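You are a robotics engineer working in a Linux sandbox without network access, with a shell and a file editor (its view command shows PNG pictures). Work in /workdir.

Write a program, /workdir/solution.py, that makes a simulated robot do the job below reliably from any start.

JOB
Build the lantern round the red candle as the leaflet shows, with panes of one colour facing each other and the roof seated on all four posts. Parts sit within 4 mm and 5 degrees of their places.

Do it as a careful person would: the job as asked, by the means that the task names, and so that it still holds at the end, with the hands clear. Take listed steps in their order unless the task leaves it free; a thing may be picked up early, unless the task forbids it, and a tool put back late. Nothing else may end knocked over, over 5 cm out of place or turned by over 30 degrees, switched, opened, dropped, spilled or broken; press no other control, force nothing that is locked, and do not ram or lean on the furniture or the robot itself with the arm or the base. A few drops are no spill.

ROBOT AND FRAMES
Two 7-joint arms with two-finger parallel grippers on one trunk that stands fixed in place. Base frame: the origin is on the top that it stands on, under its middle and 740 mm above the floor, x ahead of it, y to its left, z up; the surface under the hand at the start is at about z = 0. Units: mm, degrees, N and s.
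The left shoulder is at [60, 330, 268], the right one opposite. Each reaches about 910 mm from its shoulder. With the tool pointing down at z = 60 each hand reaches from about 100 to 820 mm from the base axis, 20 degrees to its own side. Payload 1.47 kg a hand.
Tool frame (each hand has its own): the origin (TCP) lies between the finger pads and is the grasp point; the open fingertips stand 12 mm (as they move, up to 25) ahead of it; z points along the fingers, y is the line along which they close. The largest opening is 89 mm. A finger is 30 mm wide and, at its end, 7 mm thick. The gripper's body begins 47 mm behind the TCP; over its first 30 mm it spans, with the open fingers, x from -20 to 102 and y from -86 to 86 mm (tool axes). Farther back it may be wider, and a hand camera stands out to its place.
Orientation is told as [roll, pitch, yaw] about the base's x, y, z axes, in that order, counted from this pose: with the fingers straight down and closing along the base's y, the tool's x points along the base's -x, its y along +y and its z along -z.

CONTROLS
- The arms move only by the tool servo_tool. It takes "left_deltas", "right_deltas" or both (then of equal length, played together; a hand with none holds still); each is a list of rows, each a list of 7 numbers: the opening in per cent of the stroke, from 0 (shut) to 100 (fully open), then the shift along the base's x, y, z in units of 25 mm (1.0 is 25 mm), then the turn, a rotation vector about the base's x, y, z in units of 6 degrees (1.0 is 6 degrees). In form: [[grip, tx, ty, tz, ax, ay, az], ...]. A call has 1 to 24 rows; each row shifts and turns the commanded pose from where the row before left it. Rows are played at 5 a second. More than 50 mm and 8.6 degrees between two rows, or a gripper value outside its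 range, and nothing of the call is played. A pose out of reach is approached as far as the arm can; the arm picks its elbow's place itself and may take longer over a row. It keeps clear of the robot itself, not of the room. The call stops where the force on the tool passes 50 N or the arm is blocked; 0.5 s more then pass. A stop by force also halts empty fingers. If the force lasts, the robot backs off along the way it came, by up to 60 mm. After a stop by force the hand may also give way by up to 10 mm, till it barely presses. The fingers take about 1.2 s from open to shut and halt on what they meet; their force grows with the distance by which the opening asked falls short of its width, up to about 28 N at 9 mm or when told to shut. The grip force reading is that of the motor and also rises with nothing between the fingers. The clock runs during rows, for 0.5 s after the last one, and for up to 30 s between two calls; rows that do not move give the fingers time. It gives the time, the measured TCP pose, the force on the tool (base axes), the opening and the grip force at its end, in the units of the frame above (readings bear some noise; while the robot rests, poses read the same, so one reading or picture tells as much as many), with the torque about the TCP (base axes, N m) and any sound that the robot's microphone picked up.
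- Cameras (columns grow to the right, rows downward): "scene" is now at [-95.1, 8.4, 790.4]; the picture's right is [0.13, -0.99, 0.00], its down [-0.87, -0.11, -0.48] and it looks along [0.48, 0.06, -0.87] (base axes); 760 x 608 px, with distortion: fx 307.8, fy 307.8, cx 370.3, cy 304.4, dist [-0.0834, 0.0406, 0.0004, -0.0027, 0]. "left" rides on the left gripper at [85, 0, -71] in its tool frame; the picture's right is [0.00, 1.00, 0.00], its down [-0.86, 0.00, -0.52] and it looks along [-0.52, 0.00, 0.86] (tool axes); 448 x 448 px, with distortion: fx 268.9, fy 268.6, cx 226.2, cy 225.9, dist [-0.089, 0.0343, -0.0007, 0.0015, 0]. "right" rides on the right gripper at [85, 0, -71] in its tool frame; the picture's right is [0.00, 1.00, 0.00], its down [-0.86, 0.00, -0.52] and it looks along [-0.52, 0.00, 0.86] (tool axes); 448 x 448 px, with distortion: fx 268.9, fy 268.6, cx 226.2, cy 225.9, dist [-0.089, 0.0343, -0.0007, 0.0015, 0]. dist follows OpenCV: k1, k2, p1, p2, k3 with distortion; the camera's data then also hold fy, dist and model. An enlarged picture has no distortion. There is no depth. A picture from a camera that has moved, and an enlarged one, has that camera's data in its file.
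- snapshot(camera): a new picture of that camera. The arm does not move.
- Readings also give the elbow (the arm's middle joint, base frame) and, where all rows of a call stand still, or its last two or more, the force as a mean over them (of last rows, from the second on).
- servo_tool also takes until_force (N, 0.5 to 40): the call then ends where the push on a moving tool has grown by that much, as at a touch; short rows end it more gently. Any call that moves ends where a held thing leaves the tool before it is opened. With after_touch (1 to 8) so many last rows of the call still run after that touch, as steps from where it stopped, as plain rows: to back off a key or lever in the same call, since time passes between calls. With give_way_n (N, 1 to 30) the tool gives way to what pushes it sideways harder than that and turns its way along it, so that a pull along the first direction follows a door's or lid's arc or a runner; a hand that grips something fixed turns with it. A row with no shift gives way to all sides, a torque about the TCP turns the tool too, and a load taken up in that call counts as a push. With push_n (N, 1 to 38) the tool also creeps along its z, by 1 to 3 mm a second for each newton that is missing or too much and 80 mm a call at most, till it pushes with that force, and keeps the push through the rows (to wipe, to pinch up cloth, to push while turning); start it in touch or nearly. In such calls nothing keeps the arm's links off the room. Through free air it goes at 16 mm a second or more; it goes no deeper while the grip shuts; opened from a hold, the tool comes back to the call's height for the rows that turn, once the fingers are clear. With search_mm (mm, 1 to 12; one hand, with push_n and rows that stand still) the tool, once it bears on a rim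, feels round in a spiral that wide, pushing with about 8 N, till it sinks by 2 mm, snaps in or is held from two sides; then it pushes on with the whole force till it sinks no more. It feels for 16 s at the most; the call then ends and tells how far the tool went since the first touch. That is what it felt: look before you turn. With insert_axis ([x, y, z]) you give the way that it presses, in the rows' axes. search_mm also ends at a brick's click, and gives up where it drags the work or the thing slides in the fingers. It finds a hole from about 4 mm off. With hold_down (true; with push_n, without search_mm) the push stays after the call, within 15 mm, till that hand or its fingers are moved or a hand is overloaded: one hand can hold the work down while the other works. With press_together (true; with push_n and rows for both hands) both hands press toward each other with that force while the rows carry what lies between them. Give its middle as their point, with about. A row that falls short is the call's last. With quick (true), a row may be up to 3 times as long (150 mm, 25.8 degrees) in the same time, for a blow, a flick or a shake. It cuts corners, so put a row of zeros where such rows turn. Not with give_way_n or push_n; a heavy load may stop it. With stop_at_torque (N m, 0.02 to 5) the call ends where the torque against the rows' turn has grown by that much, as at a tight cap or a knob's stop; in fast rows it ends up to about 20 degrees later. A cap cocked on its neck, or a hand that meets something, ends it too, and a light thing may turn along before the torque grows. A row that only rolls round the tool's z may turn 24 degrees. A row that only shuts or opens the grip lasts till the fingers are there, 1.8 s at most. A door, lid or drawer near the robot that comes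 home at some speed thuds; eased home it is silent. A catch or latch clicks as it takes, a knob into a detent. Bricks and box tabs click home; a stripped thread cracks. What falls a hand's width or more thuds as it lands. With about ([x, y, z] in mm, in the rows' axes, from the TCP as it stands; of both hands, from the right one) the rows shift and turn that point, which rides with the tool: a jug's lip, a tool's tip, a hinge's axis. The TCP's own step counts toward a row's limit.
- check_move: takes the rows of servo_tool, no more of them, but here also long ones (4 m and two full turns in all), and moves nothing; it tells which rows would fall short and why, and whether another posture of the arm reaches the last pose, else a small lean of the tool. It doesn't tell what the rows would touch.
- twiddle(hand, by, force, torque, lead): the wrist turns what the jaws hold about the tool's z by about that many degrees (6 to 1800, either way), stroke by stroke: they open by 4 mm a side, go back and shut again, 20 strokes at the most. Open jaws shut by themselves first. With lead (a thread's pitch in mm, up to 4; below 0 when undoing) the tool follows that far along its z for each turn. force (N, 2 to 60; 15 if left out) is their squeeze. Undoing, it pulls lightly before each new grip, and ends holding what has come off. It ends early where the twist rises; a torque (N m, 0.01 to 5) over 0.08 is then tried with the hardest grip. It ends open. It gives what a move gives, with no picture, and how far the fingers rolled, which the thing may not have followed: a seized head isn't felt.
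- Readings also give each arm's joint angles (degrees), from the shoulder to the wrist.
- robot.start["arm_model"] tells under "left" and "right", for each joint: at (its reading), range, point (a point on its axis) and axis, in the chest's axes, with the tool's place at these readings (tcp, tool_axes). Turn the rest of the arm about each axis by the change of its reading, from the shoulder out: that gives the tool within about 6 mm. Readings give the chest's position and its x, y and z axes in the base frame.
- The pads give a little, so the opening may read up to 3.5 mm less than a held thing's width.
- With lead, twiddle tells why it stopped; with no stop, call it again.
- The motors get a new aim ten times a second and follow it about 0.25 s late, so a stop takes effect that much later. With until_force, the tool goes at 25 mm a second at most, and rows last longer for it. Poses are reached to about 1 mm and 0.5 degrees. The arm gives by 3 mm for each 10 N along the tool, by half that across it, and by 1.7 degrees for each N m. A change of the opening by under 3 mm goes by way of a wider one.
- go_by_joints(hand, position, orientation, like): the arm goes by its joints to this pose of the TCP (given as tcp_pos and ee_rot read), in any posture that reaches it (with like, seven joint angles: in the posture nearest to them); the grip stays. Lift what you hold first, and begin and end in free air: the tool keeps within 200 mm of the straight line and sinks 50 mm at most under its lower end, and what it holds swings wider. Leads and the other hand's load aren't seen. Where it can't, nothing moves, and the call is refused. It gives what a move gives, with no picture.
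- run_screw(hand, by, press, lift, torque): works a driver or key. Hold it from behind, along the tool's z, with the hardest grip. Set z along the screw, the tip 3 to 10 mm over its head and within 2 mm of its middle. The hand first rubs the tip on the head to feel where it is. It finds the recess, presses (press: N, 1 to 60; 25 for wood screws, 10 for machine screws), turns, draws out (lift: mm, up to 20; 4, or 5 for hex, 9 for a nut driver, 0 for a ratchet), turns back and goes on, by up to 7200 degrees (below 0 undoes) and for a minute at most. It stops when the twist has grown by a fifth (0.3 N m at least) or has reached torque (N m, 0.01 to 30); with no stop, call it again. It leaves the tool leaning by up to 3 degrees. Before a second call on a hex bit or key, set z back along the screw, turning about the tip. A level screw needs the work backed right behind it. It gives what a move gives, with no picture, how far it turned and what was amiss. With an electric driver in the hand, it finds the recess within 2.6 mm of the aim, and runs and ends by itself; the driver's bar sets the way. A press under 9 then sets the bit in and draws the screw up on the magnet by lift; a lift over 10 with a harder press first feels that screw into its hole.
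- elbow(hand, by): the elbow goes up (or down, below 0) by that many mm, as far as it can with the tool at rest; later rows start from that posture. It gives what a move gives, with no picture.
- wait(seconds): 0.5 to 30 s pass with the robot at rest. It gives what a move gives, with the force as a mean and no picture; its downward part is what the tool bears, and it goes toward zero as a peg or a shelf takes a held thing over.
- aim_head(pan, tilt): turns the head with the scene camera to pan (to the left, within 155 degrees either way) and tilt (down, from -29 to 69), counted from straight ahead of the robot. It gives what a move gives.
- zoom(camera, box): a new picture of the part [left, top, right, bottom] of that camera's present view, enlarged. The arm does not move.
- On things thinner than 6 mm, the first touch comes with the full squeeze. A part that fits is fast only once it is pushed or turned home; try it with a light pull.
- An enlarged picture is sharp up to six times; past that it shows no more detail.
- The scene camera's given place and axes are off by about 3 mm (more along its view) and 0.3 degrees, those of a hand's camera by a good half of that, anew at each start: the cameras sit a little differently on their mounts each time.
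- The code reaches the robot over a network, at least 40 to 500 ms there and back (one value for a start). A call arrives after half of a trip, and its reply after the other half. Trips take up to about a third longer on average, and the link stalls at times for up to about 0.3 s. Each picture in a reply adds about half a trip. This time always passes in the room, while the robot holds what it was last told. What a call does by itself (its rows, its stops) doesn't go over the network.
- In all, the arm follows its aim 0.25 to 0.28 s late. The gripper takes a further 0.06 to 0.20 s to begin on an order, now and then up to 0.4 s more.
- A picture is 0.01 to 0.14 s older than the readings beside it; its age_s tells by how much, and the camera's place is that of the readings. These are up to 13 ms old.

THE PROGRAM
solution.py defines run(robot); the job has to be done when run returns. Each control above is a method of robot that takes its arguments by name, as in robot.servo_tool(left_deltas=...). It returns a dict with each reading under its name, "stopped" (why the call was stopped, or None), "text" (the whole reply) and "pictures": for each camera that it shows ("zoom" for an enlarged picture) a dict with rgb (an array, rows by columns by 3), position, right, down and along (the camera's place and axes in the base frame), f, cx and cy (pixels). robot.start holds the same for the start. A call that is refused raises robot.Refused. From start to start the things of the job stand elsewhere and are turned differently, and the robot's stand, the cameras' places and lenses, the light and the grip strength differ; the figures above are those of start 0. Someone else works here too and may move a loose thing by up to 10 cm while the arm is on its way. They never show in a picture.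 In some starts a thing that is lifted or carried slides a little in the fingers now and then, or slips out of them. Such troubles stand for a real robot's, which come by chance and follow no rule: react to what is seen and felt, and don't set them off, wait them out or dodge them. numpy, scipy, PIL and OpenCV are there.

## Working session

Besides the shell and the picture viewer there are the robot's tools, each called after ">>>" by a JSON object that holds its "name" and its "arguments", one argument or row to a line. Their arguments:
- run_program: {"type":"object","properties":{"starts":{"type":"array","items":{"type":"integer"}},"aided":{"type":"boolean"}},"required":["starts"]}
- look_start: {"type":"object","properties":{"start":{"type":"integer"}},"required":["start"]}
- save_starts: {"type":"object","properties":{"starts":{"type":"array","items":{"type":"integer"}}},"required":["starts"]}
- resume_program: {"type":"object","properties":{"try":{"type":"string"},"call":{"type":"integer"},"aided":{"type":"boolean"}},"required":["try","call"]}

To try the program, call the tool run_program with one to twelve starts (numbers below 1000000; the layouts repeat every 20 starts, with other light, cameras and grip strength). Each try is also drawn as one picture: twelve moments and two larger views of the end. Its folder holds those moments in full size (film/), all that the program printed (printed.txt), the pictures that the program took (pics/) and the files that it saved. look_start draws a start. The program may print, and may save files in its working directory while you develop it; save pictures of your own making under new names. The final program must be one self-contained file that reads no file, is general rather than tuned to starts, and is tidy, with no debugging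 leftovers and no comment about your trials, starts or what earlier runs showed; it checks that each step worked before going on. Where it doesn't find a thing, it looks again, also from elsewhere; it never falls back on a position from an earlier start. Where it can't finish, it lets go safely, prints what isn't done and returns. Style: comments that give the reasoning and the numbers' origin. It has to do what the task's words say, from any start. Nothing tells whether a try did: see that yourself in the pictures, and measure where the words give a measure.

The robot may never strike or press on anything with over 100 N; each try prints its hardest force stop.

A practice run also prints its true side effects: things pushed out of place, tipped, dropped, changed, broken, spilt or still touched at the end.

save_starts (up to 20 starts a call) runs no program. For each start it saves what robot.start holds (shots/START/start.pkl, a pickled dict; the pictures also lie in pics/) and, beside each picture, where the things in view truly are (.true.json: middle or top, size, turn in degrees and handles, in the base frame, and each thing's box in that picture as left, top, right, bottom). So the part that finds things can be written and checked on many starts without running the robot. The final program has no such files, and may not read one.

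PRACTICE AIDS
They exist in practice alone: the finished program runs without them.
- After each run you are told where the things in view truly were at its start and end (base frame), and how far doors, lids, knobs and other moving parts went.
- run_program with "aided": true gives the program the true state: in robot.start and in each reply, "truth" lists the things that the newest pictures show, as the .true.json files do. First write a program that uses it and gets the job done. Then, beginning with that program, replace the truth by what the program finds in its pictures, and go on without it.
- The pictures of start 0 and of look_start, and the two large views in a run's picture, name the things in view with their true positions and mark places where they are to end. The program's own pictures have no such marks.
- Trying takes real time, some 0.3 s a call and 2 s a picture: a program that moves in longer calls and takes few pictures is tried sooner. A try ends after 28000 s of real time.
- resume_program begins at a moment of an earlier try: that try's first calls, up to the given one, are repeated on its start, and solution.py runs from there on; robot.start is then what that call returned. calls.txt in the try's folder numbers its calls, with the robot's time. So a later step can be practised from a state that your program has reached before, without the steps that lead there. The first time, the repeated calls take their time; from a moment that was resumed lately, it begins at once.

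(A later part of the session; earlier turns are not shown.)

```bash
cd /workdir && cat src/40_arm.py
```

```text
# ----------------------------------------------------------------------------------------------
# The arms. A hand's pose is the TCP with the axes that ee_rot tells: for a hand that points down,
# z is up, the fingers close along y and the camera stands out toward -x.
# ----------------------------------------------------------------------------------------------

class Trouble(Exception):
    """A step went wrong; a new look may mend it."""


class Slipped(Trouble):
    """The part has left the fingers."""


STROKE = 89.0
FREE, LOADED, SLOW = 40.0, 24.0, 6.0     # mm a row: empty hand, with a part, close to things

# Where the hand is to be, and its yaw counted on through full turns, which the wrist cares about.
Stop = namedtuple("Stop", "pose yaw")


def hand_boxes(opening):
    """Fingers, their thicker roots and the links that carry them."""
    gap = opening / 2
    tip = 25 - 13 * (opening / STROKE) ** 2
    return [Box.between([-x, side * (gap + near), low], [x, side * (gap + far), high])
            for side in (-1, 1)
            for x, near, far, low, high in ((15.5, 0, 8.5, -tip, 38 - tip),
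                                            (16.5, 3, 15, 14 - tip, 42 - tip),
                                            (20, 5, 32, 34 - tip, 50), (20, 5, 44, 47, 80))]


# The housing, the wrist, and the camera on its stalk.
HAND_BODY = [Box.between([-40, -56, 50], [40, 56, 170]), Box.between([-52, -52, 170], [52, 52, 330])]
HAND_CAMERA = Box.between([-103, -18, 47], [-40, 18, 130])


def rows_between(start, goal, opening, stride, degrees=8.0, ease=False):
    """servo_tool rows along the straight line between two stops."""
    shift = at(goal.pose) - at(start.pose)
    spin = goal.yaw - start.yaw
    lean = [Rotation.from_matrix((pose(yaw=-s.yaw) @ s.pose)[:3, :3]) for s in (start, goal)]
    swing = (lean[0].inv() * lean[1]).as_rotvec()
    angle = np.hypot(spin, np.degrees(norm(swing)))
    count = int(np.ceil(max(norm(shift) / stride, angle / degrees, 1e-3)))
    # Half rows at both ends spare a held part the jerk.
    shares = np.r_[0.5, np.ones(count), 0.5] if ease and count > 1 else np.ones(count)
    marks = np.r_[0, np.cumsum(shares)] / shares.sum()
    turns = [Rotation.from_euler("z", start.yaw + spin * m, degrees=True) * lean[0]
             * Rotation.from_rotvec(swing * m) for m in marks]
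    # Any turn at all scatters the hand's angles anew, so none is asked where none is needed.
    return [[100 * opening / STROKE, *(shift * share / 25),
             *((b * a.inv()).as_rotvec(degrees=True) / 6 * (angle > 0.02))]
            for share, a, b in zip(np.diff(marks), turns, turns[1:])]


class Arm:
    def __init__(self, robot, side):
        self.robot, self.side = robot, side
        self.sign = 1 if side == "left" else -1
        self.shoulder = np.array([60.0, 330.0 * self.sign, 0.0])
        self.opening = STROKE
        self.yaw = 0.0
        self.read(robot.start)
        self.yaw += 360 * round((self.easy_yaw(self.pose) - self.yaw
                                 + self.sign * robot.start[side + "_joint angles"][6]) / 360)
        self.aim = at(self.pose)           # where the commanded pose is believed to be
        self.shape = self.hold = None      # what the fingers hold, and its pose in the hand
        self.held_width = 0.0
        picture = robot.start["pictures"][side]
        self.lens, self.white = Lens(picture), View(picture).white
        self.camera = inv(self.pose) @ self.lens.stated
        self.mount = np.eye(4)
        self.calibrated = False

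    def read(self, reply):
        self.pose = pose(reply[self.side + "_tcp_pos"])
        self.pose[:3, :3] = Rotation.from_euler("xyz", reply[self.side + "_ee_rot"],
                                                degrees=True).as_matrix()
        self.yaw += wrap(yaw_of(self.pose) - self.yaw)
        self.width = reply[self.side + "_gripper_width"]
        self.force = np.array(reply.get(self.side + "_mean force",
                                        reply[self.side + "_contact_force"]), float)

    def bearing(self, T):
        """The direction and the distance of a pose from the shoulder."""
        x, y, _ = at(T) - self.shoulder
        return np.degrees(np.arctan2(y, x)), np.hypot(x, y)

    def easy_yaw(self, T):
        """The yaw that leaves the last joint in the middle of its range at this place."""
        return self.bearing(T)[0] + 180 * self.sign

    def stop(self, T, near=None):
        """A stop at the pose, wound up as nearly as can be to the yaw `near` (or the present)."""
        near = self.yaw if near is None else near
        return Stop(T, near + wrap(yaw_of(T) - near))

    def here(self):
        return Stop(shifted(self.pose, self.aim - at(self.pose)), self.yaw)

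    def part(self):
        return self.pose @ self.hold

    # -- moving

    def play(self, rows, **options):
        """Plays rows. Gives why they were stopped, or None."""
        for first in range(0, len(rows), 24):
            some = np.array(rows[first:first + 24], float)
            reply = self.robot.servo_tool(**{self.side + "_deltas": some.tolist()}, **options)
            self.yaw += 6 * some[:, 6].sum() * (not reply["stopped"])
            self.read(reply)
            # Each move ends about 0.5 mm off by chance and up to 2 mm off by the way it came; a
            # reading is trusted in part, so that the chance share isn't chased.
            self.aim += 25 * some[:, 1:4].sum(0)
            miss = at(self.pose) - self.aim
            self.aim += miss if reply["stopped"] or norm(miss) > 4 else 0.6 * miss
            if self.shape and (self.width < 0.5 * self.held_width
                               or "left the tool" in (reply["stopped"] or "")):
                self.shape = None
                raise Slipped("the part slipped out of the fingers")
            if reply["stopped"]:
                return reply["stopped"]
        return None

    def move(self, *goals, stride=None):
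        """Through poses or stops, where nothing should be in the way."""
        rows, last = [], self.here()
        for goal in goals:
            goal = goal if isinstance(goal, Stop) else self.stop(goal, last.yaw)
            rows += rows_between(last, goal, self.opening,
                                 stride or (LOADED if self.shape else FREE), ease=bool(self.shape))
            last = goal
        stopped = self.play(rows)
        if stopped or norm(at(self.pose) - at(last.pose)) > 8:
            raise Trouble(f"the {self.side} arm fell short ({stopped})")

    def shift_to(self, position, stride=None):
        self.move(shifted(self.pose, position - at(self.pose)), stride=stride)

    def feel_to(self, position, force=3.0, stride=1.2):
        """A straight move that ends at a touch. True if it did. The arm gives 0.3 mm a newton and
        stops 0.25 s late, so rows of 1.2 mm add some 5 N to the force asked for."""
        goal = Stop(shifted(self.pose, position - at(self.pose)), self.yaw)
        return bool(self.play(rows_between(self.here(), goal, self.opening, stride),
                              until_force=force))

    def grip(self, opening):
        if opening > 0:
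            self.shape = None
        self.opening = opening
        self.play([[100 * opening / STROKE, 0, 0, 0, 0, 0, 0]] * 3)

    def reaches(self, stops):
        """Whether the arm can go through the stops, clear of itself and within its joints."""
        for stride, degrees in ((250, 90), (2000, 170)):
            rows = [row for a, b in zip([self.here()] + stops, stops)
                    for row in rows_between(a, b, STROKE, stride, degrees)]
            if len(rows) <= 24:
                break
        try:
            reply = self.robot.check_move(**{self.side + "_deltas": np.array(rows).tolist()})
        except self.robot.Refused:
            return False
        return "fall short" not in reply["text"]

    def crossing(self, start, goal, height, bulge):
        """Stops from `start` up to the height, across, and down to `goal`. The way across swings
        round the shoulder; `bulge` draws it toward that radius."""
        (a0, r0), (a1, r1) = self.bearing(start.pose), self.bearing(goal.pose)
        z0, z1 = (max(height, s.pose[2, 3]) for s in (start, goal))
        stops = [Stop(at_height(start.pose, z0), start.yaw)] if z0 > start.pose[2, 3] + 1 else []
        legs = max(int(abs(a1 - a0) // 35) + 1, 3 if bulge else 1)
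        lean = [unstep(pose(yaw=-s.yaw) @ s.pose)[3:] for s in (start, goal)]
        for m in np.arange(1, legs) / legs:
            radius, yaw = bulge or r0 + (r1 - r0) * m, start.yaw + (goal.yaw - start.yaw) * m
            place = apply(pose(self.shoulder, a0 + (a1 - a0) * m), [radius, 0, z0 + (z1 - z0) * m])
            stops.append(Stop(pose(place, yaw) @ turn(lean[0] + (lean[1] - lean[0]) * m, 1), yaw))
        stops.append(Stop(at_height(goal.pose, z1), goal.yaw))
        return stops + [goal] * bool(z1 > goal.pose[2, 3] + 1)

    def route(self, *legs):
        """The stops of a way through legs (stop, height to cross at) that the arm can go, or
        None."""
        for bulge in (None, 215, 340):
            stops = [self.here()]
            for goal, height in legs:
                far = apart(stops[-1].pose, goal.pose) > 120
                stops += self.crossing(stops[-1], goal, height, bulge if far else None)
            if self.reaches(stops[1:]):
                return stops[1:]
        return None

    def travel(self, goal, height):
        stops = self.route((goal, height))
        if stops is None:
            raise Trouble(f"the {self.side} arm finds no way to {at(goal.pose).round()}")
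        self.move(*stops)

    # -- looking

    def look(self, points=None):
        """A picture from the hand's camera, enlarged to the points."""
        self.lens.frame = self.pose @ self.camera @ self.mount
        if points is None:
            picture = self.robot.snapshot(camera=self.side)["pictures"][self.side]
        else:
            box = self.lens.box_round(points)
            picture = self.robot.zoom(camera=self.side, box=box)["pictures"]["zoom"]
        own = [box.moved(self.pose) for box in hand_boxes(self.width + 0.6) + HAND_BODY]
        return View(picture, self.mount, own, self.white)
```

```bash
cd /workdir && cat src/50_build.py dev/hooks.py
```

```text
# ----------------------------------------------------------------------------------------------
# The job.
# ----------------------------------------------------------------------------------------------

CLEAR = 185.0            # fingertips and carried parts cross at this height, over the posts
FLAT = (1, 1, 0, 0, 0, 1)

# How each part is taken: the TCP's depth below its top, the opening before, the width between
# the pads, and how far the part hangs below its top.
Grasp = namedtuple("Grasp", "depth opening width length")
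GRASPS = {CANDLE: Grasp(8, 74, 50, CANDLE_HEIGHT), POST: Grasp(7, 38, 18, POST_LENGTH),
          PANE: Grasp(6, 22, 3, PANE_HEIGHT), ROOF: Grasp(-0.5, 52, 28, ROOF_HEIGHT)}
NAMES = {FOOT: "foot", POST_RACK: "post block", PANE_RACK: "pane block", CANDLE: "candle",
         POST: "post", PANE: "pane", ROOF: "roof"}
RESTING = {FOOT: 0, POST_RACK: 0, PANE_RACK: 0, CANDLE: CANDLE_HEIGHT, ROOF: ROOF_HEIGHT}

# An arm, where it takes the part, and where it lets go.
Plan = namedtuple("Plan", "arm pick place")


def nearest_alike(T, like, period):
    """Of the poses of a symmetric part, the one that is turned most nearly as `like`."""
    return T @ pose(yaw=period * round(wrap(yaw_of(like) - yaw_of(T)) / period))


def around(shape, T, margin):
    return np.vstack([box.corners() for box in shape.placed(T, margin)])


class Search:
    """Where a hole may be, given the touches that missed it. Offsets are along the hole's sides;
    `play` is the room to either side."""

    def __init__(self, play):
        self.play = np.array(play, float)
        self.grid = np.moveaxis(np.mgrid[-4:4.01:0.1, -4:4.01:0.1], 0, -1)
        # Sightings are good to a third of a millimetre as a rule, now and then to one or two.
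        self.belief = sum(share / s ** 2 * np.exp(-0.5 * (norm(self.grid) / s) ** 2)
                          for share, s in ((0.8, 0.35), (0.2, 1.3)))

    def goes_in(self, offset, blur):
        return (0.5 + 0.5 * np.tanh((self.play - abs(self.grid - offset)) / blur)).prod(-1)

    def missed(self, offset):
        self.belief *= 1 - 0.9 * self.goes_in(offset, 0.2)

    def best(self):
        kernel = self.goes_in(np.zeros(2), 0.45)
        chance = cv2.filter2D(self.belief, -1, kernel, borderType=cv2.BORDER_CONSTANT)
        return self.grid.reshape(-1, 2)[chance.argmax()]


class Builder:
    def __init__(self, robot):
        self.robot = robot
        self.arms = [Arm(robot, "left"), Arm(robot, "right")]
        self.busy = set(self.arms)         # the arms that aren't parked
        self.pan = robot.start["head pan, tilt"][0]
        self.where = {}                    # the foot, the racks and loose parts, as last seen
        self.candle = self.roof = False
        self.posts = {}                    # corner of the foot -> the post's pose on the foot
        self.panes = {}                    # side of the foot -> colour
        self.stock = {POST: list(POST_HOLES), PANE: list(PANE_SLOTS)}

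    # -- places in the lantern

    @property
    def foot(self):
        return self.where[FOOT]

    def candle_place(self):
        return self.foot @ pose([0, 0, FOOT_TOP - RECESS_DEPTH + CANDLE_HEIGHT])

    def post_place(self, corner):
        """Both grooves face along the foot's sides, toward the neighbours."""
        return self.foot @ pose(yaw=90 * corner) @ pose([-SOCKET, -SOCKET, POST_TOP])

    def pane_place(self, side):
        """Between the posts of the corners `side` and `side + 1`."""
        return self.foot @ pose(yaw=90 * side) @ pose([0, -SOCKET, FOOT_TOP + PANE_HEIGHT])

    def roof_place(self):
        return self.foot @ pose([0, 0, POST_TOP - ROOF_SOCKET_DEPTH + ROOF_HEIGHT])

    def built(self, but=None):
        """Boxes for what stands on the foot and can't be seen through."""
        boxes = CANDLE.placed(self.candle_place(), 1) if self.candle else []
        for corner in set(self.posts) - {but}:
            boxes += POST.placed(self.post_place(corner), 1)
        return boxes

    def in_rack(self, shape, slot):
        if shape is POST:
            return self.where[POST_RACK] @ pose([slot, 0, RACK_FLOOR + POST_LENGTH])
        return self.where[PANE_RACK] @ pose([slot, 0, RACK_FLOOR + PANE_HEIGHT], 90)

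    def obstacles(self):
        """Points on the edges of all known things."""
        things = list(self.where.items())
        things += [(shape, self.in_rack(shape, slot))
                   for shape, rack in ((POST, POST_RACK), (PANE, PANE_RACK)) if rack in self.where
                   for slot in self.stock[shape]]
        things += [(POST, self.post_place(corner)) for corner in self.posts]
        things += [(PANE, self.pane_place(side)) for side in self.panes]
        return [(T, apply(T, shape.samples[:, :3])) for shape, T in things]

    # -- the arms' turns

    def park(self, arm):
        """Out at its own side, clear of the other arm and of the head's view."""
        home = pose([330, 470 * arm.sign, 390])
        easy = arm.easy_yaw(home)
        yaws = [np.clip(arm.yaw, easy - reach, easy + reach) for reach in (120, 60, 0)]
        stops = next(filter(None, (arm.route((Stop(home @ pose(yaw=yaw), yaw), 330))
                                   for yaw in yaws)), None)
        if stops is None:
            raise Trouble(f"the {arm.side} arm finds no way aside")
        arm.move(*stops)
        self.busy.discard(arm)

    def use(self, arm):
        for other in self.busy - {arm}:
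            self.park(other)
        self.busy.add(arm)

    def watch(self, arm, T, height, ahead=40, sideways=0):
        """Takes the hand's camera over a place, with the least turn of the wrist that works."""
        easy = arm.easy_yaw(T)
        now = np.clip(arm.yaw, easy - 150, easy + 150)
        for yaw in sorted([now, *(easy + np.arange(-120, 121, 60))], key=lambda y: abs(y - now)):
            goal = pose(at(T) * [1, 1, 0], yaw) @ pose([ahead, sideways, height])
            stops = arm.route((Stop(goal, yaw), self.cruise(arm)))
            if stops:
                arm.move(*stops)
                return
        raise Trouble(f"the {arm.side} hand can't get over {at(T).round()}")

    def cruise(self, arm):
        """The height at which the TCP crosses the table."""
        hang = GRASPS[arm.shape].length - arm.hold[2, 3] if arm.shape else 25
        return hang + CLEAR + (50 if self.roof else 0)

    # -- finding things

    def scene(self, points=None):
        if points is None:
            view = View(self.robot.snapshot(camera="scene")["pictures"]["scene"])
            self.overview = view
            return view
        box = self.overview.box_round(points)
        return View(self.robot.zoom(camera="scene", box=box)["pictures"]["zoom"],
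                    white=self.overview.white)

    def aim_head(self, pan):
        self.robot.aim_head(pan=float(pan), tilt=62.0)
        self.pan = pan

    def recognise(self, shape, view, enlarge):
        """The part's pose, if it stands on the table in this view."""
        blockers = self.built() if shape is FOOT and FOOT in self.where else []
        for rough in spot(view, shape, pose([0, 0, RESTING[shape]]), least=0.25)[:3]:
            close = enlarge(around(shape, rough, 15))
            found = fit(shape, rough, [close], (3, 3, 3, 0.3, 0.3, 3))
            if found.support > 0.62:
                return at_height(upright(found.pose), RESTING[shape])
        return None

    def find(self, shape):
        """Looks for a part on the table: from the head, turned this way and that, then from the
        hands, place by place."""
        last = self.where.get(shape)
        for found in self.lookouts(lambda view, enlarge: self.recognise(shape, view, enlarge)):
            if found is not None:
                self.where[shape] = found if last is None \
                    else nearest_alike(found, last, shape.period)
                return self.where[shape]
        raise Trouble(f"the {NAMES[shape]} is nowhere to be seen")

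    def lookouts(self, examine):
        for arm in list(self.busy):
            self.park(arm)
        yield examine(self.scene(), self.scene)
        # The head sits behind its axis, so a pan shifts the viewpoint as well.
        for pan in (35, -35, 0):
            self.aim_head(pan)
            yield examine(self.scene(), self.scene)
        for x, y in ((300, 480), (380, 260), (300, 60), (200, 130), (480, 450), (480, 60)):
            for arm in self.arms[::-1]:
                self.use(arm)
                try:
                    self.watch(arm, pose([x, y * arm.sign, 0]), 400, ahead=-20)
                except Trouble:
                    continue
                yield examine(arm.look(), arm.look)

    def refresh(self, arm, shape, spread=3.0):
        """A close look at a part on the table from where the hand is. Trouble if it isn't where
        it was, for someone may have moved it."""
        guess = self.where[shape]
        blockers = self.built() if shape is FOOT else []
        blockers += arm.shape.placed(arm.part(), 2) if arm.shape else []
        view = arm.look(around(shape, guess, 3 * spread))
        found = fit(shape, guess, [view], np.multiply(FLAT, spread), blockers)
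        if found.support < 0.55 or found.count < 30:
            raise Moved(shape)
        self.where[shape] = found.pose
        return view

    def calibrate(self, arm):
        """Sights the foot from six sides and two heights, to learn how the camera sits."""
        self.use(arm)
        easy = arm.easy_yaw(self.foot)
        sightings = []
        for yaw, offset in ((-85, (10, 40, 300)), (-85, (-20, -35, 210)), (0, (40, 35, 210)),
                            (0, (-40, -40, 300)), (85, (60, -30, 300)), (85, (0, 35, 210))):
            yaw = easy + yaw * arm.sign
            goal = pose(at(self.foot), yaw) @ pose(offset)
            stops = arm.route((Stop(goal, yaw), self.cruise(arm)))
            if stops is None:
                continue
            arm.move(*stops)
            if not sightings:
                arm.white = arm.look().table_colour()
            view = arm.look(around(FOOT, self.foot, 18))
            first = fit(FOOT, self.foot, [view], (6, 6, 2, 0.3, 0.3, 3), self.built())
            found = fit(FOOT, first.pose, [view], (2, 2, 2, 1, 1, 1), self.built())
            if found.support < 0.55:
                raise Moved(FOOT)
            self.where[FOOT] = at_height(upright(found.pose), 0)
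            sightings.append((view, found))
        if len(sightings) < 3:
            return False
        mount, foot, misfit = calibrate(sightings, self.foot)
        if misfit > 8:
            raise Moved(FOOT)
        arm.mount, arm.calibrated, self.where[FOOT] = mount, True, foot
        return True

    # -- taking and carrying

    def clearance(self, hand, opening, own):
        """The least distance from a hand at a pose to anything but the part at `own`."""
        points = np.vstack([p for T, p in self.obstacles() if norm(at(T) - at(own)) > 12])
        boxes = hand_boxes(opening) + HAND_BODY + [HAND_CAMERA]
        return min(box.moved(hand).distance(points).min() for box in boxes)

    def plan(self, shape, source, targets, yaws):
        """The arm and the wrist angles for taking a part from `source` to one of `targets`, with
        the hand turned against the part by one of `yaws`."""
        grasp = GRASPS[shape]
        options = []
        for yaw in yaws:
            hand = pose([0, 0, -grasp.depth], yaw)
            # The leaflet leans back behind the parts, so the hand had best not reach out there.
            cost = sum(20 * max(0, 18 - self.clearance(T @ hand, grasp.opening, source))
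                       + max(0, apply(T @ hand, [[-103, 0, 0], [0, 86, 0], [0, -86, 0]])[:, 0].max()
                             - T[0, 3] - 0.5 * T[2, 3] - 40) * (T[0, 3] > 0)
                       for T in [source])
            for arm, target in itertools.product(self.arms, targets):
                ends = [source @ hand, target @ hand]
                for stops in itertools.product(*(
                        [s for k in (-360, 0, 360) for s in [arm.stop(T, arm.easy_yaw(T) + k)]
                         if abs(s.yaw - arm.easy_yaw(T)) < 195] for T in ends)):
                    strain = sum(3 * max(0, abs(s.yaw - arm.easy_yaw(s.pose)) - 130)
                                 + max(0, abs(arm.bearing(s.pose)[1] - 380) - 130) for s in stops)
                    options.append((cost + strain + 0.15 * abs(stops[0].yaw - stops[1].yaw)
                                    + 25 * (arm not in self.busy), Plan(arm, *stops), target))
        options.sort(key=lambda option: option[0])
        height = CLEAR + grasp.length - grasp.depth
        # The mast turns with the head; where it is in the way, it can be turned aside.
        toward = np.degrees(np.arctan2(source[1, 3], source[0, 3]))
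        for pan in (self.pan, np.clip(toward - 50, -150, 150), np.clip(toward + 50, -150, 150)):
            if pan != self.pan:
                self.aim_head(pan)
            for arm in sorted(self.arms, key=lambda a: a is not options[0][1].arm):
                self.use(arm)
                for _, plan, target in [o for o in options if o[1].arm is arm][:8]:
                    if arm.route((plan.pick, self.cruise(arm)), (plan.place, height)):
                        if arm.calibrated or self.calibrate(arm):
                            return plan, target
        raise Trouble(f"no arm can bring the {NAMES[shape]} to its place")

    def take(self, arm, shape, stop, sight):
        """Grips a part. `sight` looks at it from where the hand is and gives its pose."""
        grasp = GRASPS[shape]
        above = stop.pose[2, 3] + grasp.depth
        arm.opening = grasp.opening
        arm.travel(Stop(shifted(stop.pose, Z * (grasp.depth + 75)), stop.yaw), self.cruise(arm))
        part = sight()
        relative = wrap(stop.yaw - yaw_of(part), shape.period)
        hand = pose(at(part) - Z * grasp.depth, stop.yaw - (relative if shape in (POST, PANE) else 0))
        arm.move(at_height(hand, above + 36), stride=15)
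        part = sight()
        hand = shifted(arm.pose, at(part) - Z * grasp.depth - at(arm.pose))
        if arm.feel_to(at(hand) + Z * 6, force=4, stride=4):
            raise Trouble(f"the fingers met something on the way to the {NAMES[shape]}")
        arm.feel_to(at(hand), force=4, stride=3)
        arm.grip(0)
        if not grasp.width - 3.5 < arm.width < grasp.width + 1.5 or arm.width < 1.2:
            raise Trouble(f"the fingers closed to {arm.width} mm, not on the {NAMES[shape]}")
        # The pads centre the part and square it, but leave it as it stood along them.
        hold = inv(arm.pose) @ part
        square = round(yaw_of(hold) / 90) * 90 if shape in (POST, PANE) else yaw_of(hold)
        arm.shape, arm.held_width = shape, arm.width
        arm.hold = pose(at(hold) * [1, 0, 1], square)
        self.where.pop(shape, None)
        arm.shift_to(at(arm.pose) + Z * 32, stride=5)

    def check_hold(self, arm):
< truncated lines 310-361 >
...(offset, 2.5), stride=3)
            arm.feel_to(hand_for(offset, -depth), force=2.5, stride=1)
            reached = apply(inv(hole) @ arm.part(), tip)
            if reached[2] < 1.5 - depth:
                return True
            search.missed(reached[:2])
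            arm.shift_to(arm.aim + Z * 3, stride=3)
        return False

    def set_down(self, arm, goal):
        """Lowers a part that has entered its place till it stands, and lets go."""
        name = NAMES[arm.shape]
        tip = [0, 0, -GRASPS[arm.shape].length]

        def hand_for(z):
            return at(arm.pose) + apply(goal, tip) + Z * z - apply(arm.part(), tip)

        for _ in range(3):
            if arm.pose[2, 3] > hand_for(12)[2]:
                arm.feel_to(hand_for(8), force=5, stride=4)
            arm.feel_to(hand_for(-2.5), force=4, stride=1)
            high = arm.pose[2, 3] - hand_for(0)[2]
            if high < 2:
                break
            arm.shift_to(hand_for(high + 2), stride=2)
        else:
            raise Trouble(f"the {name} sticks {high:.0f} mm above its place")
        self.let_go(arm)

    def let_go(self, arm):
        grasp = GRASPS[arm.shape]
        arm.grip(grasp.opening)
        arm.shift_to(arm.aim + Z * (grasp.depth + 40), stride=10)

    # -- the leaflet's steps

    def place_candle(self):
        source = self.where[CANDLE] if CANDLE in self.where else self.find(CANDLE)
        source = pose(at(source))
        plan, _ = self.plan(CANDLE, source, [pose(at(self.candle_place()), yaw)
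                                             for yaw in (0, 90, 180, 270)], range(0, 360, 20))
        arm = plan.arm

        def sight():
            self.refresh(arm, CANDLE, 5)
            return self.where[CANDLE]

        self.take(arm, CANDLE, plan.pick, sight)
        self.bring(arm, plan.place, FOOT_TOP)
        for _ in range(3):
            self.check_hold(arm)
            self.refresh(arm, FOOT)
            goal = pose(at(self.candle_place()), yaw_of(arm.part()))
            self.align(arm, goal, RECESS_DEPTH + 12)
            if self.enter(arm, [0, 0, -CANDLE_HEIGHT], self.foot @ pose(Z * FOOT_TOP), (0.9, 0.9)):
                self.set_down(arm, goal)
                self.candle = True
                return
            arm.shift_to(arm.aim + Z * 15)
        raise Trouble("the candle doesn't go into the recess")

    def sight_post(self, arm, guess, spread, blockers=()):
        """The pose of an upright post, grooves and all, or None."""
        view = arm.look(apply(guess, CORNERS * (12 + 2 * spread)))
        found = fit(POST, guess, [view], (spread, spread, 0.5, 0.5, 0.5, 2), blockers)
        return groove_turn(found.pose, [view], blockers) if found.support > 0.5 else None

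    def place_post(self):
        rack = self.where[POST_RACK] if POST_RACK in self.where else self.find(POST_RACK)
        slot = self.stock[POST][0]
        arm = min(self.arms, key=lambda a: abs(a.bearing(rack)[1] - 380))
        self.use(arm)
        self.watch(arm, self.in_rack(POST, slot), 260, ahead=45)
        self.refresh(arm, POST_RACK, 5)
        source = self.sight_post(arm, self.in_rack(POST, slot), 2)
        if source is None:
            raise Trouble("no post to be made out in its block")
        corners = [corner for corner in range(4) if corner not in self.posts]
        plan, target = self.plan(POST, upright(source), [self.post_place(c) for c in corners],
                                 (0, 90, 180, 270))
        corner = min(corners, key=lambda c: apart(self.post_place(c), target))
        arm = plan.arm

        def sight():
            nonlocal source
            seen = self.sight_post(arm, source, 2.5)
            if seen is None or abs(wrap(yaw_of(seen) - yaw_of(source))) > 20:
                raise Moved(POST_RACK)
            source = seen
            return seen

        self.take(arm, POST, plan.pick, sight)
        self.stock[POST].remove(slot)
        self.bring(arm, plan.place, FOOT_TOP)
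        for _ in range(4):
            self.check_hold(arm)
            self.refresh(arm, FOOT)
            goal = self.post_place(corner)
            self.align(arm, goal, SOCKET_DEPTH + 12)
            if self.enter(arm, [0, 0, -POST_LENGTH], at_height(goal, FOOT_TOP), (0.5, 0.5)):
                self.set_down(arm, goal)
                self.posts[corner] = inv(self.foot) @ goal
                return
            arm.shift_to(arm.aim + Z * 15)
        raise Trouble("the post doesn't go into its socket")

    def pane_colour(self, view, T):
        """Amber or frosted, by the tint of a pane's top edge."""
        points = apply(T, [[x, 0, 0] for x in np.linspace(-38, 38, 20)])
        points = points[view.shows(points)]
        hue, strength, _ = view.tint(view.sample(view.rgb, view.project(points)[None])[0])
        return "amber" if np.median(strength * np.cos(np.radians(hue - 55))) > 0.3 else "frosted"

    def sight_pane(self, arm, guess, view=None):
        """The pose of a pane that stands in a slot, where it may lean by 2 degrees, or None."""
        view = view or arm.look(around(PANE, guess, 10))
        fits = [fit(PANE, guess @ pose(-Z * 110) @ turn(X, lean) @ pose(Z * 110), [view],
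                    (1, 0.8, 0.5, 0.5, 0.3, 0.7)) for lean in (-2.2, 0, 2.2)]
        return max(fits, key=lambda f: f.support), view

    def place_pane(self, colour, sides):
        rack = self.where[PANE_RACK] if PANE_RACK in self.where else self.find(PANE_RACK)
        arm = min(self.arms, key=lambda a: abs(a.bearing(rack)[1] - 380))
        self.use(arm)
        self.watch(arm, rack, 260, ahead=30)
        self.refresh(arm, PANE_RACK, 5)
        view = arm.look(np.vstack([around(PANE, self.in_rack(PANE, s), 8) for s in PANE_SLOTS]))
        for slot in self.stock[PANE]:
            found, _ = self.sight_pane(arm, self.in_rack(PANE, slot), view)
            if found.support > 0.4 and self.pane_colour(view, found.pose) == colour:
                break
        else:
            raise Trouble(f"no {colour} pane to be made out in its block")
        targets = [self.pane_place(side) @ pose(yaw=flip) for side in sides for flip in (0, 180)]
        plan, target = self.plan(PANE, self.in_rack(PANE, slot), targets, (0, 180))
        side = min(sides, key=lambda s: apart(self.pane_place(s), target))
        arm = plan.arm

        def sight():
            self.refresh(arm, PANE_RACK)
            return self.in_rack(PANE, slot)

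        self.take(arm, PANE, plan.pick, sight)
        self.stock[PANE].remove(slot)
        self.bring(arm, plan.place, POST_TOP)
        for _ in range(4):
            self.check_hold(arm)
            self.refresh(arm, FOOT)
            if self.thread_pane(arm, side):
                self.set_down(arm, self.pane_goal)
                self.panes[side] = colour
                return
            arm.shift_to(arm.aim + Z * 25, stride=SLOW)
        raise Trouble(f"the {colour} pane doesn't go into its grooves")

    def measure_post(self, arm, corner):
        """Where the top of a post in the lantern is: it has half a millimetre of play."""
        guess = self.post_place(corner)
        blockers = self.built(but=corner) + (arm.shape.placed(arm.part(), 1) if arm.shape else [])
        view = arm.look(apply(guess, CORNERS * 16))
        found = fit(POST, guess, [view], (1, 1, 0.3, 0.4, 0.4, 1.5), blockers)
        if found.support < 0.45:
            raise Trouble("a post isn't standing in its socket")
        self.posts[corner] = inv(self.foot) @ found.pose
        return found.pose

    def thread_pane(self, arm, side):
        """Gets both lower corners of the held pane into their grooves. It is held aslant, so that
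        one corner enters first; that post then gives way, which makes room for the other."""
        ends = [apply(self.measure_post(arm, side), GROOVE_FLOOR * X),
                apply(self.measure_post(arm, (side + 1) % 4), GROOVE_FLOOR * Y)]
        if (ends[1] - ends[0]) @ arm.part()[:3, 0] < 0:
            ends.reverse()
        along = ends[1] - ends[0]
        yaw = np.degrees(np.arctan2(along[1], along[0]))
        first, second = (pose([*end[:2], POST_TOP], yaw) for end in ends)
        low, high = ([x * PANE_WIDTH / 2, 0, -PANE_HEIGHT] for x in (-1, 1))
        slant = first @ pose(1.6 * X) @ turn(Y, -5) @ pose(-np.array(low))
        self.align(arm, slant, 12)
        if not self.enter(arm, low, first @ pose(1.6 * X), (1.4, 0.5)):
            return False
        if not self.enter(arm, high, second @ pose(-1.8 * X), (1.4, 0.5)):
            return False
        middle = (ends[0] + ends[1]) / 2
        self.pane_goal = pose([*middle[:2], FOOT_TOP + PANE_HEIGHT], yaw)
        self.align(arm, self.pane_goal, POST_TOP - FOOT_TOP - 12)
        return True

    def place_roof(self):
        source = self.where[ROOF] if ROOF in self.where else self.find(ROOF)
        plan, target = self.plan(ROOF, source, [self.roof_place() @ pose(yaw=yaw)
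                                                for yaw in (0, 90, 180, 270)], (0, 90, 180, 270))
        arm = plan.arm
        self.watch(arm, self.foot, 290, ahead=60)
        self.refresh(arm, FOOT)
        for corner in range(4):
            self.measure_post(arm, corner)

        def sight():
            self.refresh(arm, ROOF, 5)
            return self.where[ROOF]

        self.take(arm, ROOF, plan.pick, sight)
        self.bring(arm, plan.place, POST_TOP)
        for _ in range(4):
            self.check_hold(arm)
            self.refresh(arm, FOOT)
            middle = np.mean([at(T) for T in self.posts.values()], 0) * [1, 1, 0]
            goal = nearest_alike(self.roof_place() @ pose(middle), arm.part(), 90)
            self.align(arm, goal, ROOF_SOCKET_DEPTH + 10)
            if self.enter(arm, [0, 0, -ROOF_HEIGHT], at_height(goal, POST_TOP), (1.0, 1.0)):
                self.set_down(arm, goal)
                self.roof = True
                return
            arm.shift_to(arm.aim + Z * 15)
        raise Trouble("the roof doesn't go onto the posts")

    def build(self):
        self.find(FOOT)
        for shape in (CANDLE, POST_RACK, PANE_RACK, ROOF):
            found = self.recognise(shape, self.overview, self.scene)
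            if found is not None:
                self.where[shape] = found
        for arm in self.arms[::-1]:
            self.calibrate(arm)
        self.place_candle()
        for _ in range(4):
            self.place_post()
        for colour in ("amber", "frosted"):
            self.place_pane(colour, [s for s in range(4) if s not in self.panes])
            self.place_pane(colour, [(s + 2) % 4 for s in self.panes if self.panes[s] == colour])
        self.place_roof()
        for arm in list(self.busy):
            self.park(arm)


class Moved(Trouble):
    def __init__(self, shape):
        super().__init__(f"the {NAMES[shape]} isn't where it was")
        self.shape = shape


def run(robot):
    Builder(robot).build()


# ======== dev hooks ========
import traceback as _tb, sys as _sys, pickle as _pk
np.set_printoptions(precision=2, suppress=True, linewidth=200)
_G = {'t': 0, 'n': 0, 'truth': None}
def _log(*a): print('[%3d %5.0f]' % (_G['n'], _G['t']), *a)
class _Spy:
    def __init__(s, r): s.r = r; s.start = r.start; s.Refused = r.Refused
    def __getattr__(s, name):
        f = getattr(s.r, name)
        def g(**k):
            r = f(**k); _G['n'] += 1; _G['t'] = r.get('t', _G['t']); _G['truth'] = r.get('truth')
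            if name == 'check_move' and 'fall short' in r['text']: _log('  chk', r['text'][:170].replace('hand would fall short', '').replace('(1 is at the shoulder)', ''))
            if r.get('stopped') and 'as much as was asked' not in r['stopped']: _log('STOP', r['stopped'][:120])
            for l in r.get('text', '').split('\n'):
                if 'sound' in l or 'heard' in l or 'thud' in l: _log('SOUND', l)
            return r
        return g
_fit0 = fit
_NM = {**NAMES}
def fit(shape, guess, views, spread, blockers=()):
    r = _fit0(shape, guess, views, spread, blockers)
    who = _sys._getframe(1).f_code.co_name
    _log('  fit', who, _NM.get(shape, '?'), 's%.2f n%d' % (r.support, r.count), 'd', unstep(inv(guess) @ r.pose), 'at', at(r.pose).round(1), '%.1f' % yaw_of(r.pose))
    try:
        ims = []
        for v in views:
            im = np.ascontiguousarray(v.rgb.clip(0, 255).astype(np.uint8)[:, :, ::-1]); e = Edges(shape, r.pose, v, blockers, np.zeros(6))
            if e.count:
                off, cl = e.nearest(1.2)
                for p, o, c, s in zip(e.pixel, off, cl, e.scale):
                    cv2.circle(im, tuple(int(round(x)) for x in p), 1, (0, 255, 0) if abs(o) < .7 + .12 * s and c > .25 else (255, 0, 255), -1)
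            ims.append(cv2.resize(im, (448 * im.shape[1] // im.shape[0], 448)))
        _G['k'] = _G.get('k', 0) + 1
        cv2.imwrite('fit_%03d_%03d_%s_%s.jpg' % (_G['n'], _G['k'], who, _NM.get(shape, 'x').replace(' ', '')), np.hstack(ims), [cv2.IMWRITE_JPEG_QUALITY, 80])
    except Exception: _tb.print_exc()
    return r
_cal0 = calibrate
def calibrate(s, f):
    r = _cal0(s, f); _log('CAL', len(s), unstep(r[0]), at(r[1]), '%.2f misfit %.1f' % (yaw_of(r[1]), r[2])); return r
_miss0 = Search.missed
def _missed(s, o): _log('  miss', o); _miss0(s, o)
Search.missed = _missed
def _wrap(cls, name, after=None):
    if not hasattr(cls, name): return
    f = getattr(cls, name)
    def g(s, *a, **k):
        if after is None: _log('>>', name, *[x for x in a if isinstance(x, (str, int, list))])
        r = f(s, *a, **k)
        if after: after(s, r, *a, **k)
        return r
    setattr(cls, name, g)
for _n in ('place_candle', 'place_post', 'place_pane', 'place_roof', 'find', 'aim_head', 'recover', 'inspect', 'stand_up'): _wrap(Builder, _n)
_wrap(Builder, 'enter', lambda s, r, arm, tip, hole, *a, **k: _log('  enter', r, apply(inv(hole) @ arm.part(), tip), 'F', arm.force))
_wrap(Builder, 'check_hold', lambda s, r, arm, *a, **k: _log('  hold', unstep(arm.hold @ pose(yaw=-90 * round(yaw_of(arm.hold) / 90))), 'w', arm.width))
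_wrap(Builder, 'plan', lambda s, r, *a, **k: _log('  plan', r[0].arm.side, at(r[0].pick.pose).round(), round(r[0].pick.yaw), at(r[0].place.pose).round(), round(r[0].place.yaw)))
_lg = Builder.let_go
def _letgo(s, arm, *a, **k):
    if arm.shape: _log('  let go', _NM[arm.shape], 'top at', at(arm.part()), 'on foot', at(inv(s.foot) @ arm.part()), 'tilt %.1f' % tilt_of(arm.part()), 'F', arm.force)
    return _lg(s, arm, *a, **k)
Builder.let_go = _letgo
_run0 = run
def run(robot):
    import io, contextlib
    buf = io.StringIO()
    try:
        with contextlib.redirect_stdout(buf):
            try: _run0(_Spy(robot))
            except Exception: print(_tb.format_exc()[-900:])
            _log('END')
    finally:
        open('log.txt', 'w').write(buf.getvalue())
        L = buf.getvalue().split('\n')
        print('\n'.join([l[:150] for l in L if not l.startswith('[') or any(w in l for w in ('STOP', 'SOUND', 'END'))][-14:]))
```

```bash
cd /workdir && sed -n 305,365p src/50_build.py; cat dev/lib.py dev/exp.py dev/mont.py
```

```text
        arm.hold = pose(at(hold) * [1, 0, 1], square)
        self.where.pop(shape, None)
        arm.shift_to(at(arm.pose) + Z * 32, stride=5)

    def check_hold(self, arm):
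        """Measures how the part sits in the fingers now."""
        shape, part = arm.shape, arm.part()
        length = GRASPS[shape].length
        if shape is POST:
            spots = [[[-22, -18, 12], [22, 18, -35]], [[-25, -25, 35 - length], [25, 25, -length - 15]]]
        elif shape is PANE:
            spots = [[[-50, -9, -length - 12], [-32, 9, -length + 30]], [[-52, -9, -25], [52, 9, 6]]]
        else:
            spots = None
        views = [arm.look(around(shape, part, 10))] if spots is None else \
            [arm.look(apply(arm.pose, Box.between(*s).corners() + at(arm.hold))) for s in spots]
        # A part can slide and swing between the pads, but not across them.
        axes = abs(arm.hold[:3, :3].T)
        for slack in (1, 3):
            spread = np.r_[axes @ [1.5 * slack, 0.3, 2 * slack],
                           axes @ [0.3, 1.5 * slack, {ROOF: 2 * slack, CANDLE: 0}.get(shape, 0.25)]]
            found = fit(shape, part, views, spread)
            if found.support > 0.6:
                break
        arm.hold = inv(arm.pose) @ found.pose
        return found

    def bring(self, arm, stop, rim, gap=14):
        """Carries the held part to `gap` mm above the rim of its place and takes a fresh look at
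        the foot and at the part."""
        length = GRASPS[arm.shape].length
        hang = length - arm.hold[2, 3]
        arm.travel(Stop(at_height(stop.pose, self.cruise(arm)), stop.yaw), self.cruise(arm))
        self.refresh(arm, FOOT)
        if arm.pose[2, 3] > rim + hang + gap + 20:
            arm.shift_to(at(at_height(arm.pose, rim + hang + gap + 6)))

    def align(self, arm, goal, gap):
        """Turns the hand till the part stands as in `goal`, `gap` mm above it."""
        goal = shifted(goal, Z * gap)
        for _ in range(4):
            if norm(unstep(inv(arm.part()) @ goal)[3:]) < 0.4:
                break
            arm.move(goal @ inv(arm.hold), stride=SLOW)

    def enter(self, arm, tip, hole, play, depth=4.0, tries=7):
        """Gets the point `tip` of the held part `depth` mm into the hole at the pose `hole`. The
        arm scatters as much as the fit has play, and sliding on the rim would drag the foot
        along, so the part is lifted and tried again, where the misses so far point to."""
        search = Search(play)

        def hand_for(offset, z):
            return at(arm.pose) + apply(hole, [*offset, z]) - apply(arm.part(), tip)

        for _ in range(tries):
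            offset = search.best()
            arm.shift_to(hand_for(offset, 2.5), stride=3)
            arm.feel_to(hand_for(offset, -depth), force=2.5, stride=1)
            reached = apply(inv(hole) @ arm.part(), tip)
            if reached[2] < 1.5 - depth:
                return True
import glob,json,pickle,cv2,numpy as np,sys
np.set_printoptions(precision=2,suppress=True,linewidth=170)
src=''.join(open(f).read() for f in sorted(glob.glob('/workdir/src/[1-9]*.py')))
open('/workdir/dev/_all.py','w').write(src)
sys.path.insert(0,'/workdir/dev')
from _all import *
import _all as S
def pic(f):
    c=json.load(open(f[:-4]+'.json'));c['rgb']=cv2.imread(f)[:,:,::-1].copy();return c
def draw(view,shape,T,blockers=(),im=None,k=2):
    if im is None: im=cv2.resize(view.rgb.clip(0,255).astype(np.uint8)[:,:,::-1],None,fx=k,fy=k,interpolation=cv2.INTER_CUBIC)
    e=Edges(shape,T,view,blockers,np.zeros(6))
    if e.count:
        off,cl=e.nearest(1.2)
        for p,o,c,s in zip(e.pixel,off,cl,e.scale):
            cv2.circle(im,tuple(int(round(x)) for x in ((p+.5)*k-.5)),1,(0,255,0) if abs(o)<.7+.12*s and c>.25 else (255,0,255),-1)
    return im
import numpy as np
from scipy.spatial.transform import Rotation as Rot
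np.set_printoptions(precision=1,suppress=True,linewidth=160)
class X:
    def __init__(s,robot):
        s.r=robot;st=robot.start;s.T={}
        for t in st['truth']: s.T.setdefault(t['name'],[]).append(t)
        s.cur={h:[np.array(st[h+'_tcp_pos'],float),Rot.from_euler('xyz',st[h+'_ee_rot'],degrees=True)] for h in('left','right')}
        s.G={'left':100,'right':100}
    def mv(s,h,p,rpy,g=None,k=1,step=40,say=False,**kw):
        if g is not None: s.G[h]=g
        for i in range(k):
            p=np.array(p,float);R=Rot.from_euler('xyz',rpy,degrees=True)
            d=p-s.cur[h][0];w=np.degrees((R*s.cur[h][1].inv()).as_rotvec())
            if i or np.linalg.norm(w)<.6: w*=0
            n=min(24,int(max(np.linalg.norm(d)/step,np.linalg.norm(w)/8))+1)
            r=s.r.servo_tool(**{h+'_deltas':[[s.G[h],*(d/25/n),*(w/6/n)]]*n},**kw)
            s.cur[h]=[np.array(r[h+'_tcp_pos']),Rot.from_euler('xyz',r[h+'_ee_rot'],degrees=True)]
            if say or r['stopped']: print(h[0],r['t'],s.cur[h][0],'err',s.cur[h][0]-p,r[h+'_gripper_width'],r[h+'_contact_force'],r['stopped'])
        return r
    def grip(s,h,g):
        s.G[h]=g;r=s.r.servo_tool(**{h+'_deltas':[[g,0,0,0,0,0,0]]*4})
        print('grip',g,r[h+'_tcp_pos'],r[h+'_gripper_width'],r[h+'_finger_force'],r[h+'_mean force']);return r
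    def chk(s,h,poses):
        p,R=s.cur[h];rows=[]
        for q,yaw in poses:
            rows.append([100,*((np.array(q)-p)/25),0,0,yaw/6]);p=np.array(q)
        r=s.r.check_move(**{h+'_deltas':rows});print('CHK',h,poses,{k:v for k,v in r.items()})
import sys,cv2,numpy as np
# usage: mont.py out cols scale files...
out,cols,sc=sys.argv[1],int(sys.argv[2]),float(sys.argv[3])
ims=[]
for f in sys.argv[4:]:
    im=cv2.imread(f); im=cv2.resize(im,None,fx=sc,fy=sc,interpolation=cv2.INTER_AREA if sc<1 else cv2.INTER_CUBIC)
    cv2.putText(im,'/'.join(f.split('/')[-1:]),(3,14),0,0.45,(0,255,255),1); ims.append(im)
H=max(i.shape[0] for i in ims);W=max(i.shape[1] for i in ims)
rows=(len(ims)+cols-1)//cols
o=np.zeros((rows*H,cols*W,3),np.uint8)
for k,i in enumerate(ims): o[k//cols*H:k//cols*H+i.shape[0],k%cols*W:k%cols*W+i.shape[1]]=i
cv2.imwrite(out,o)
```

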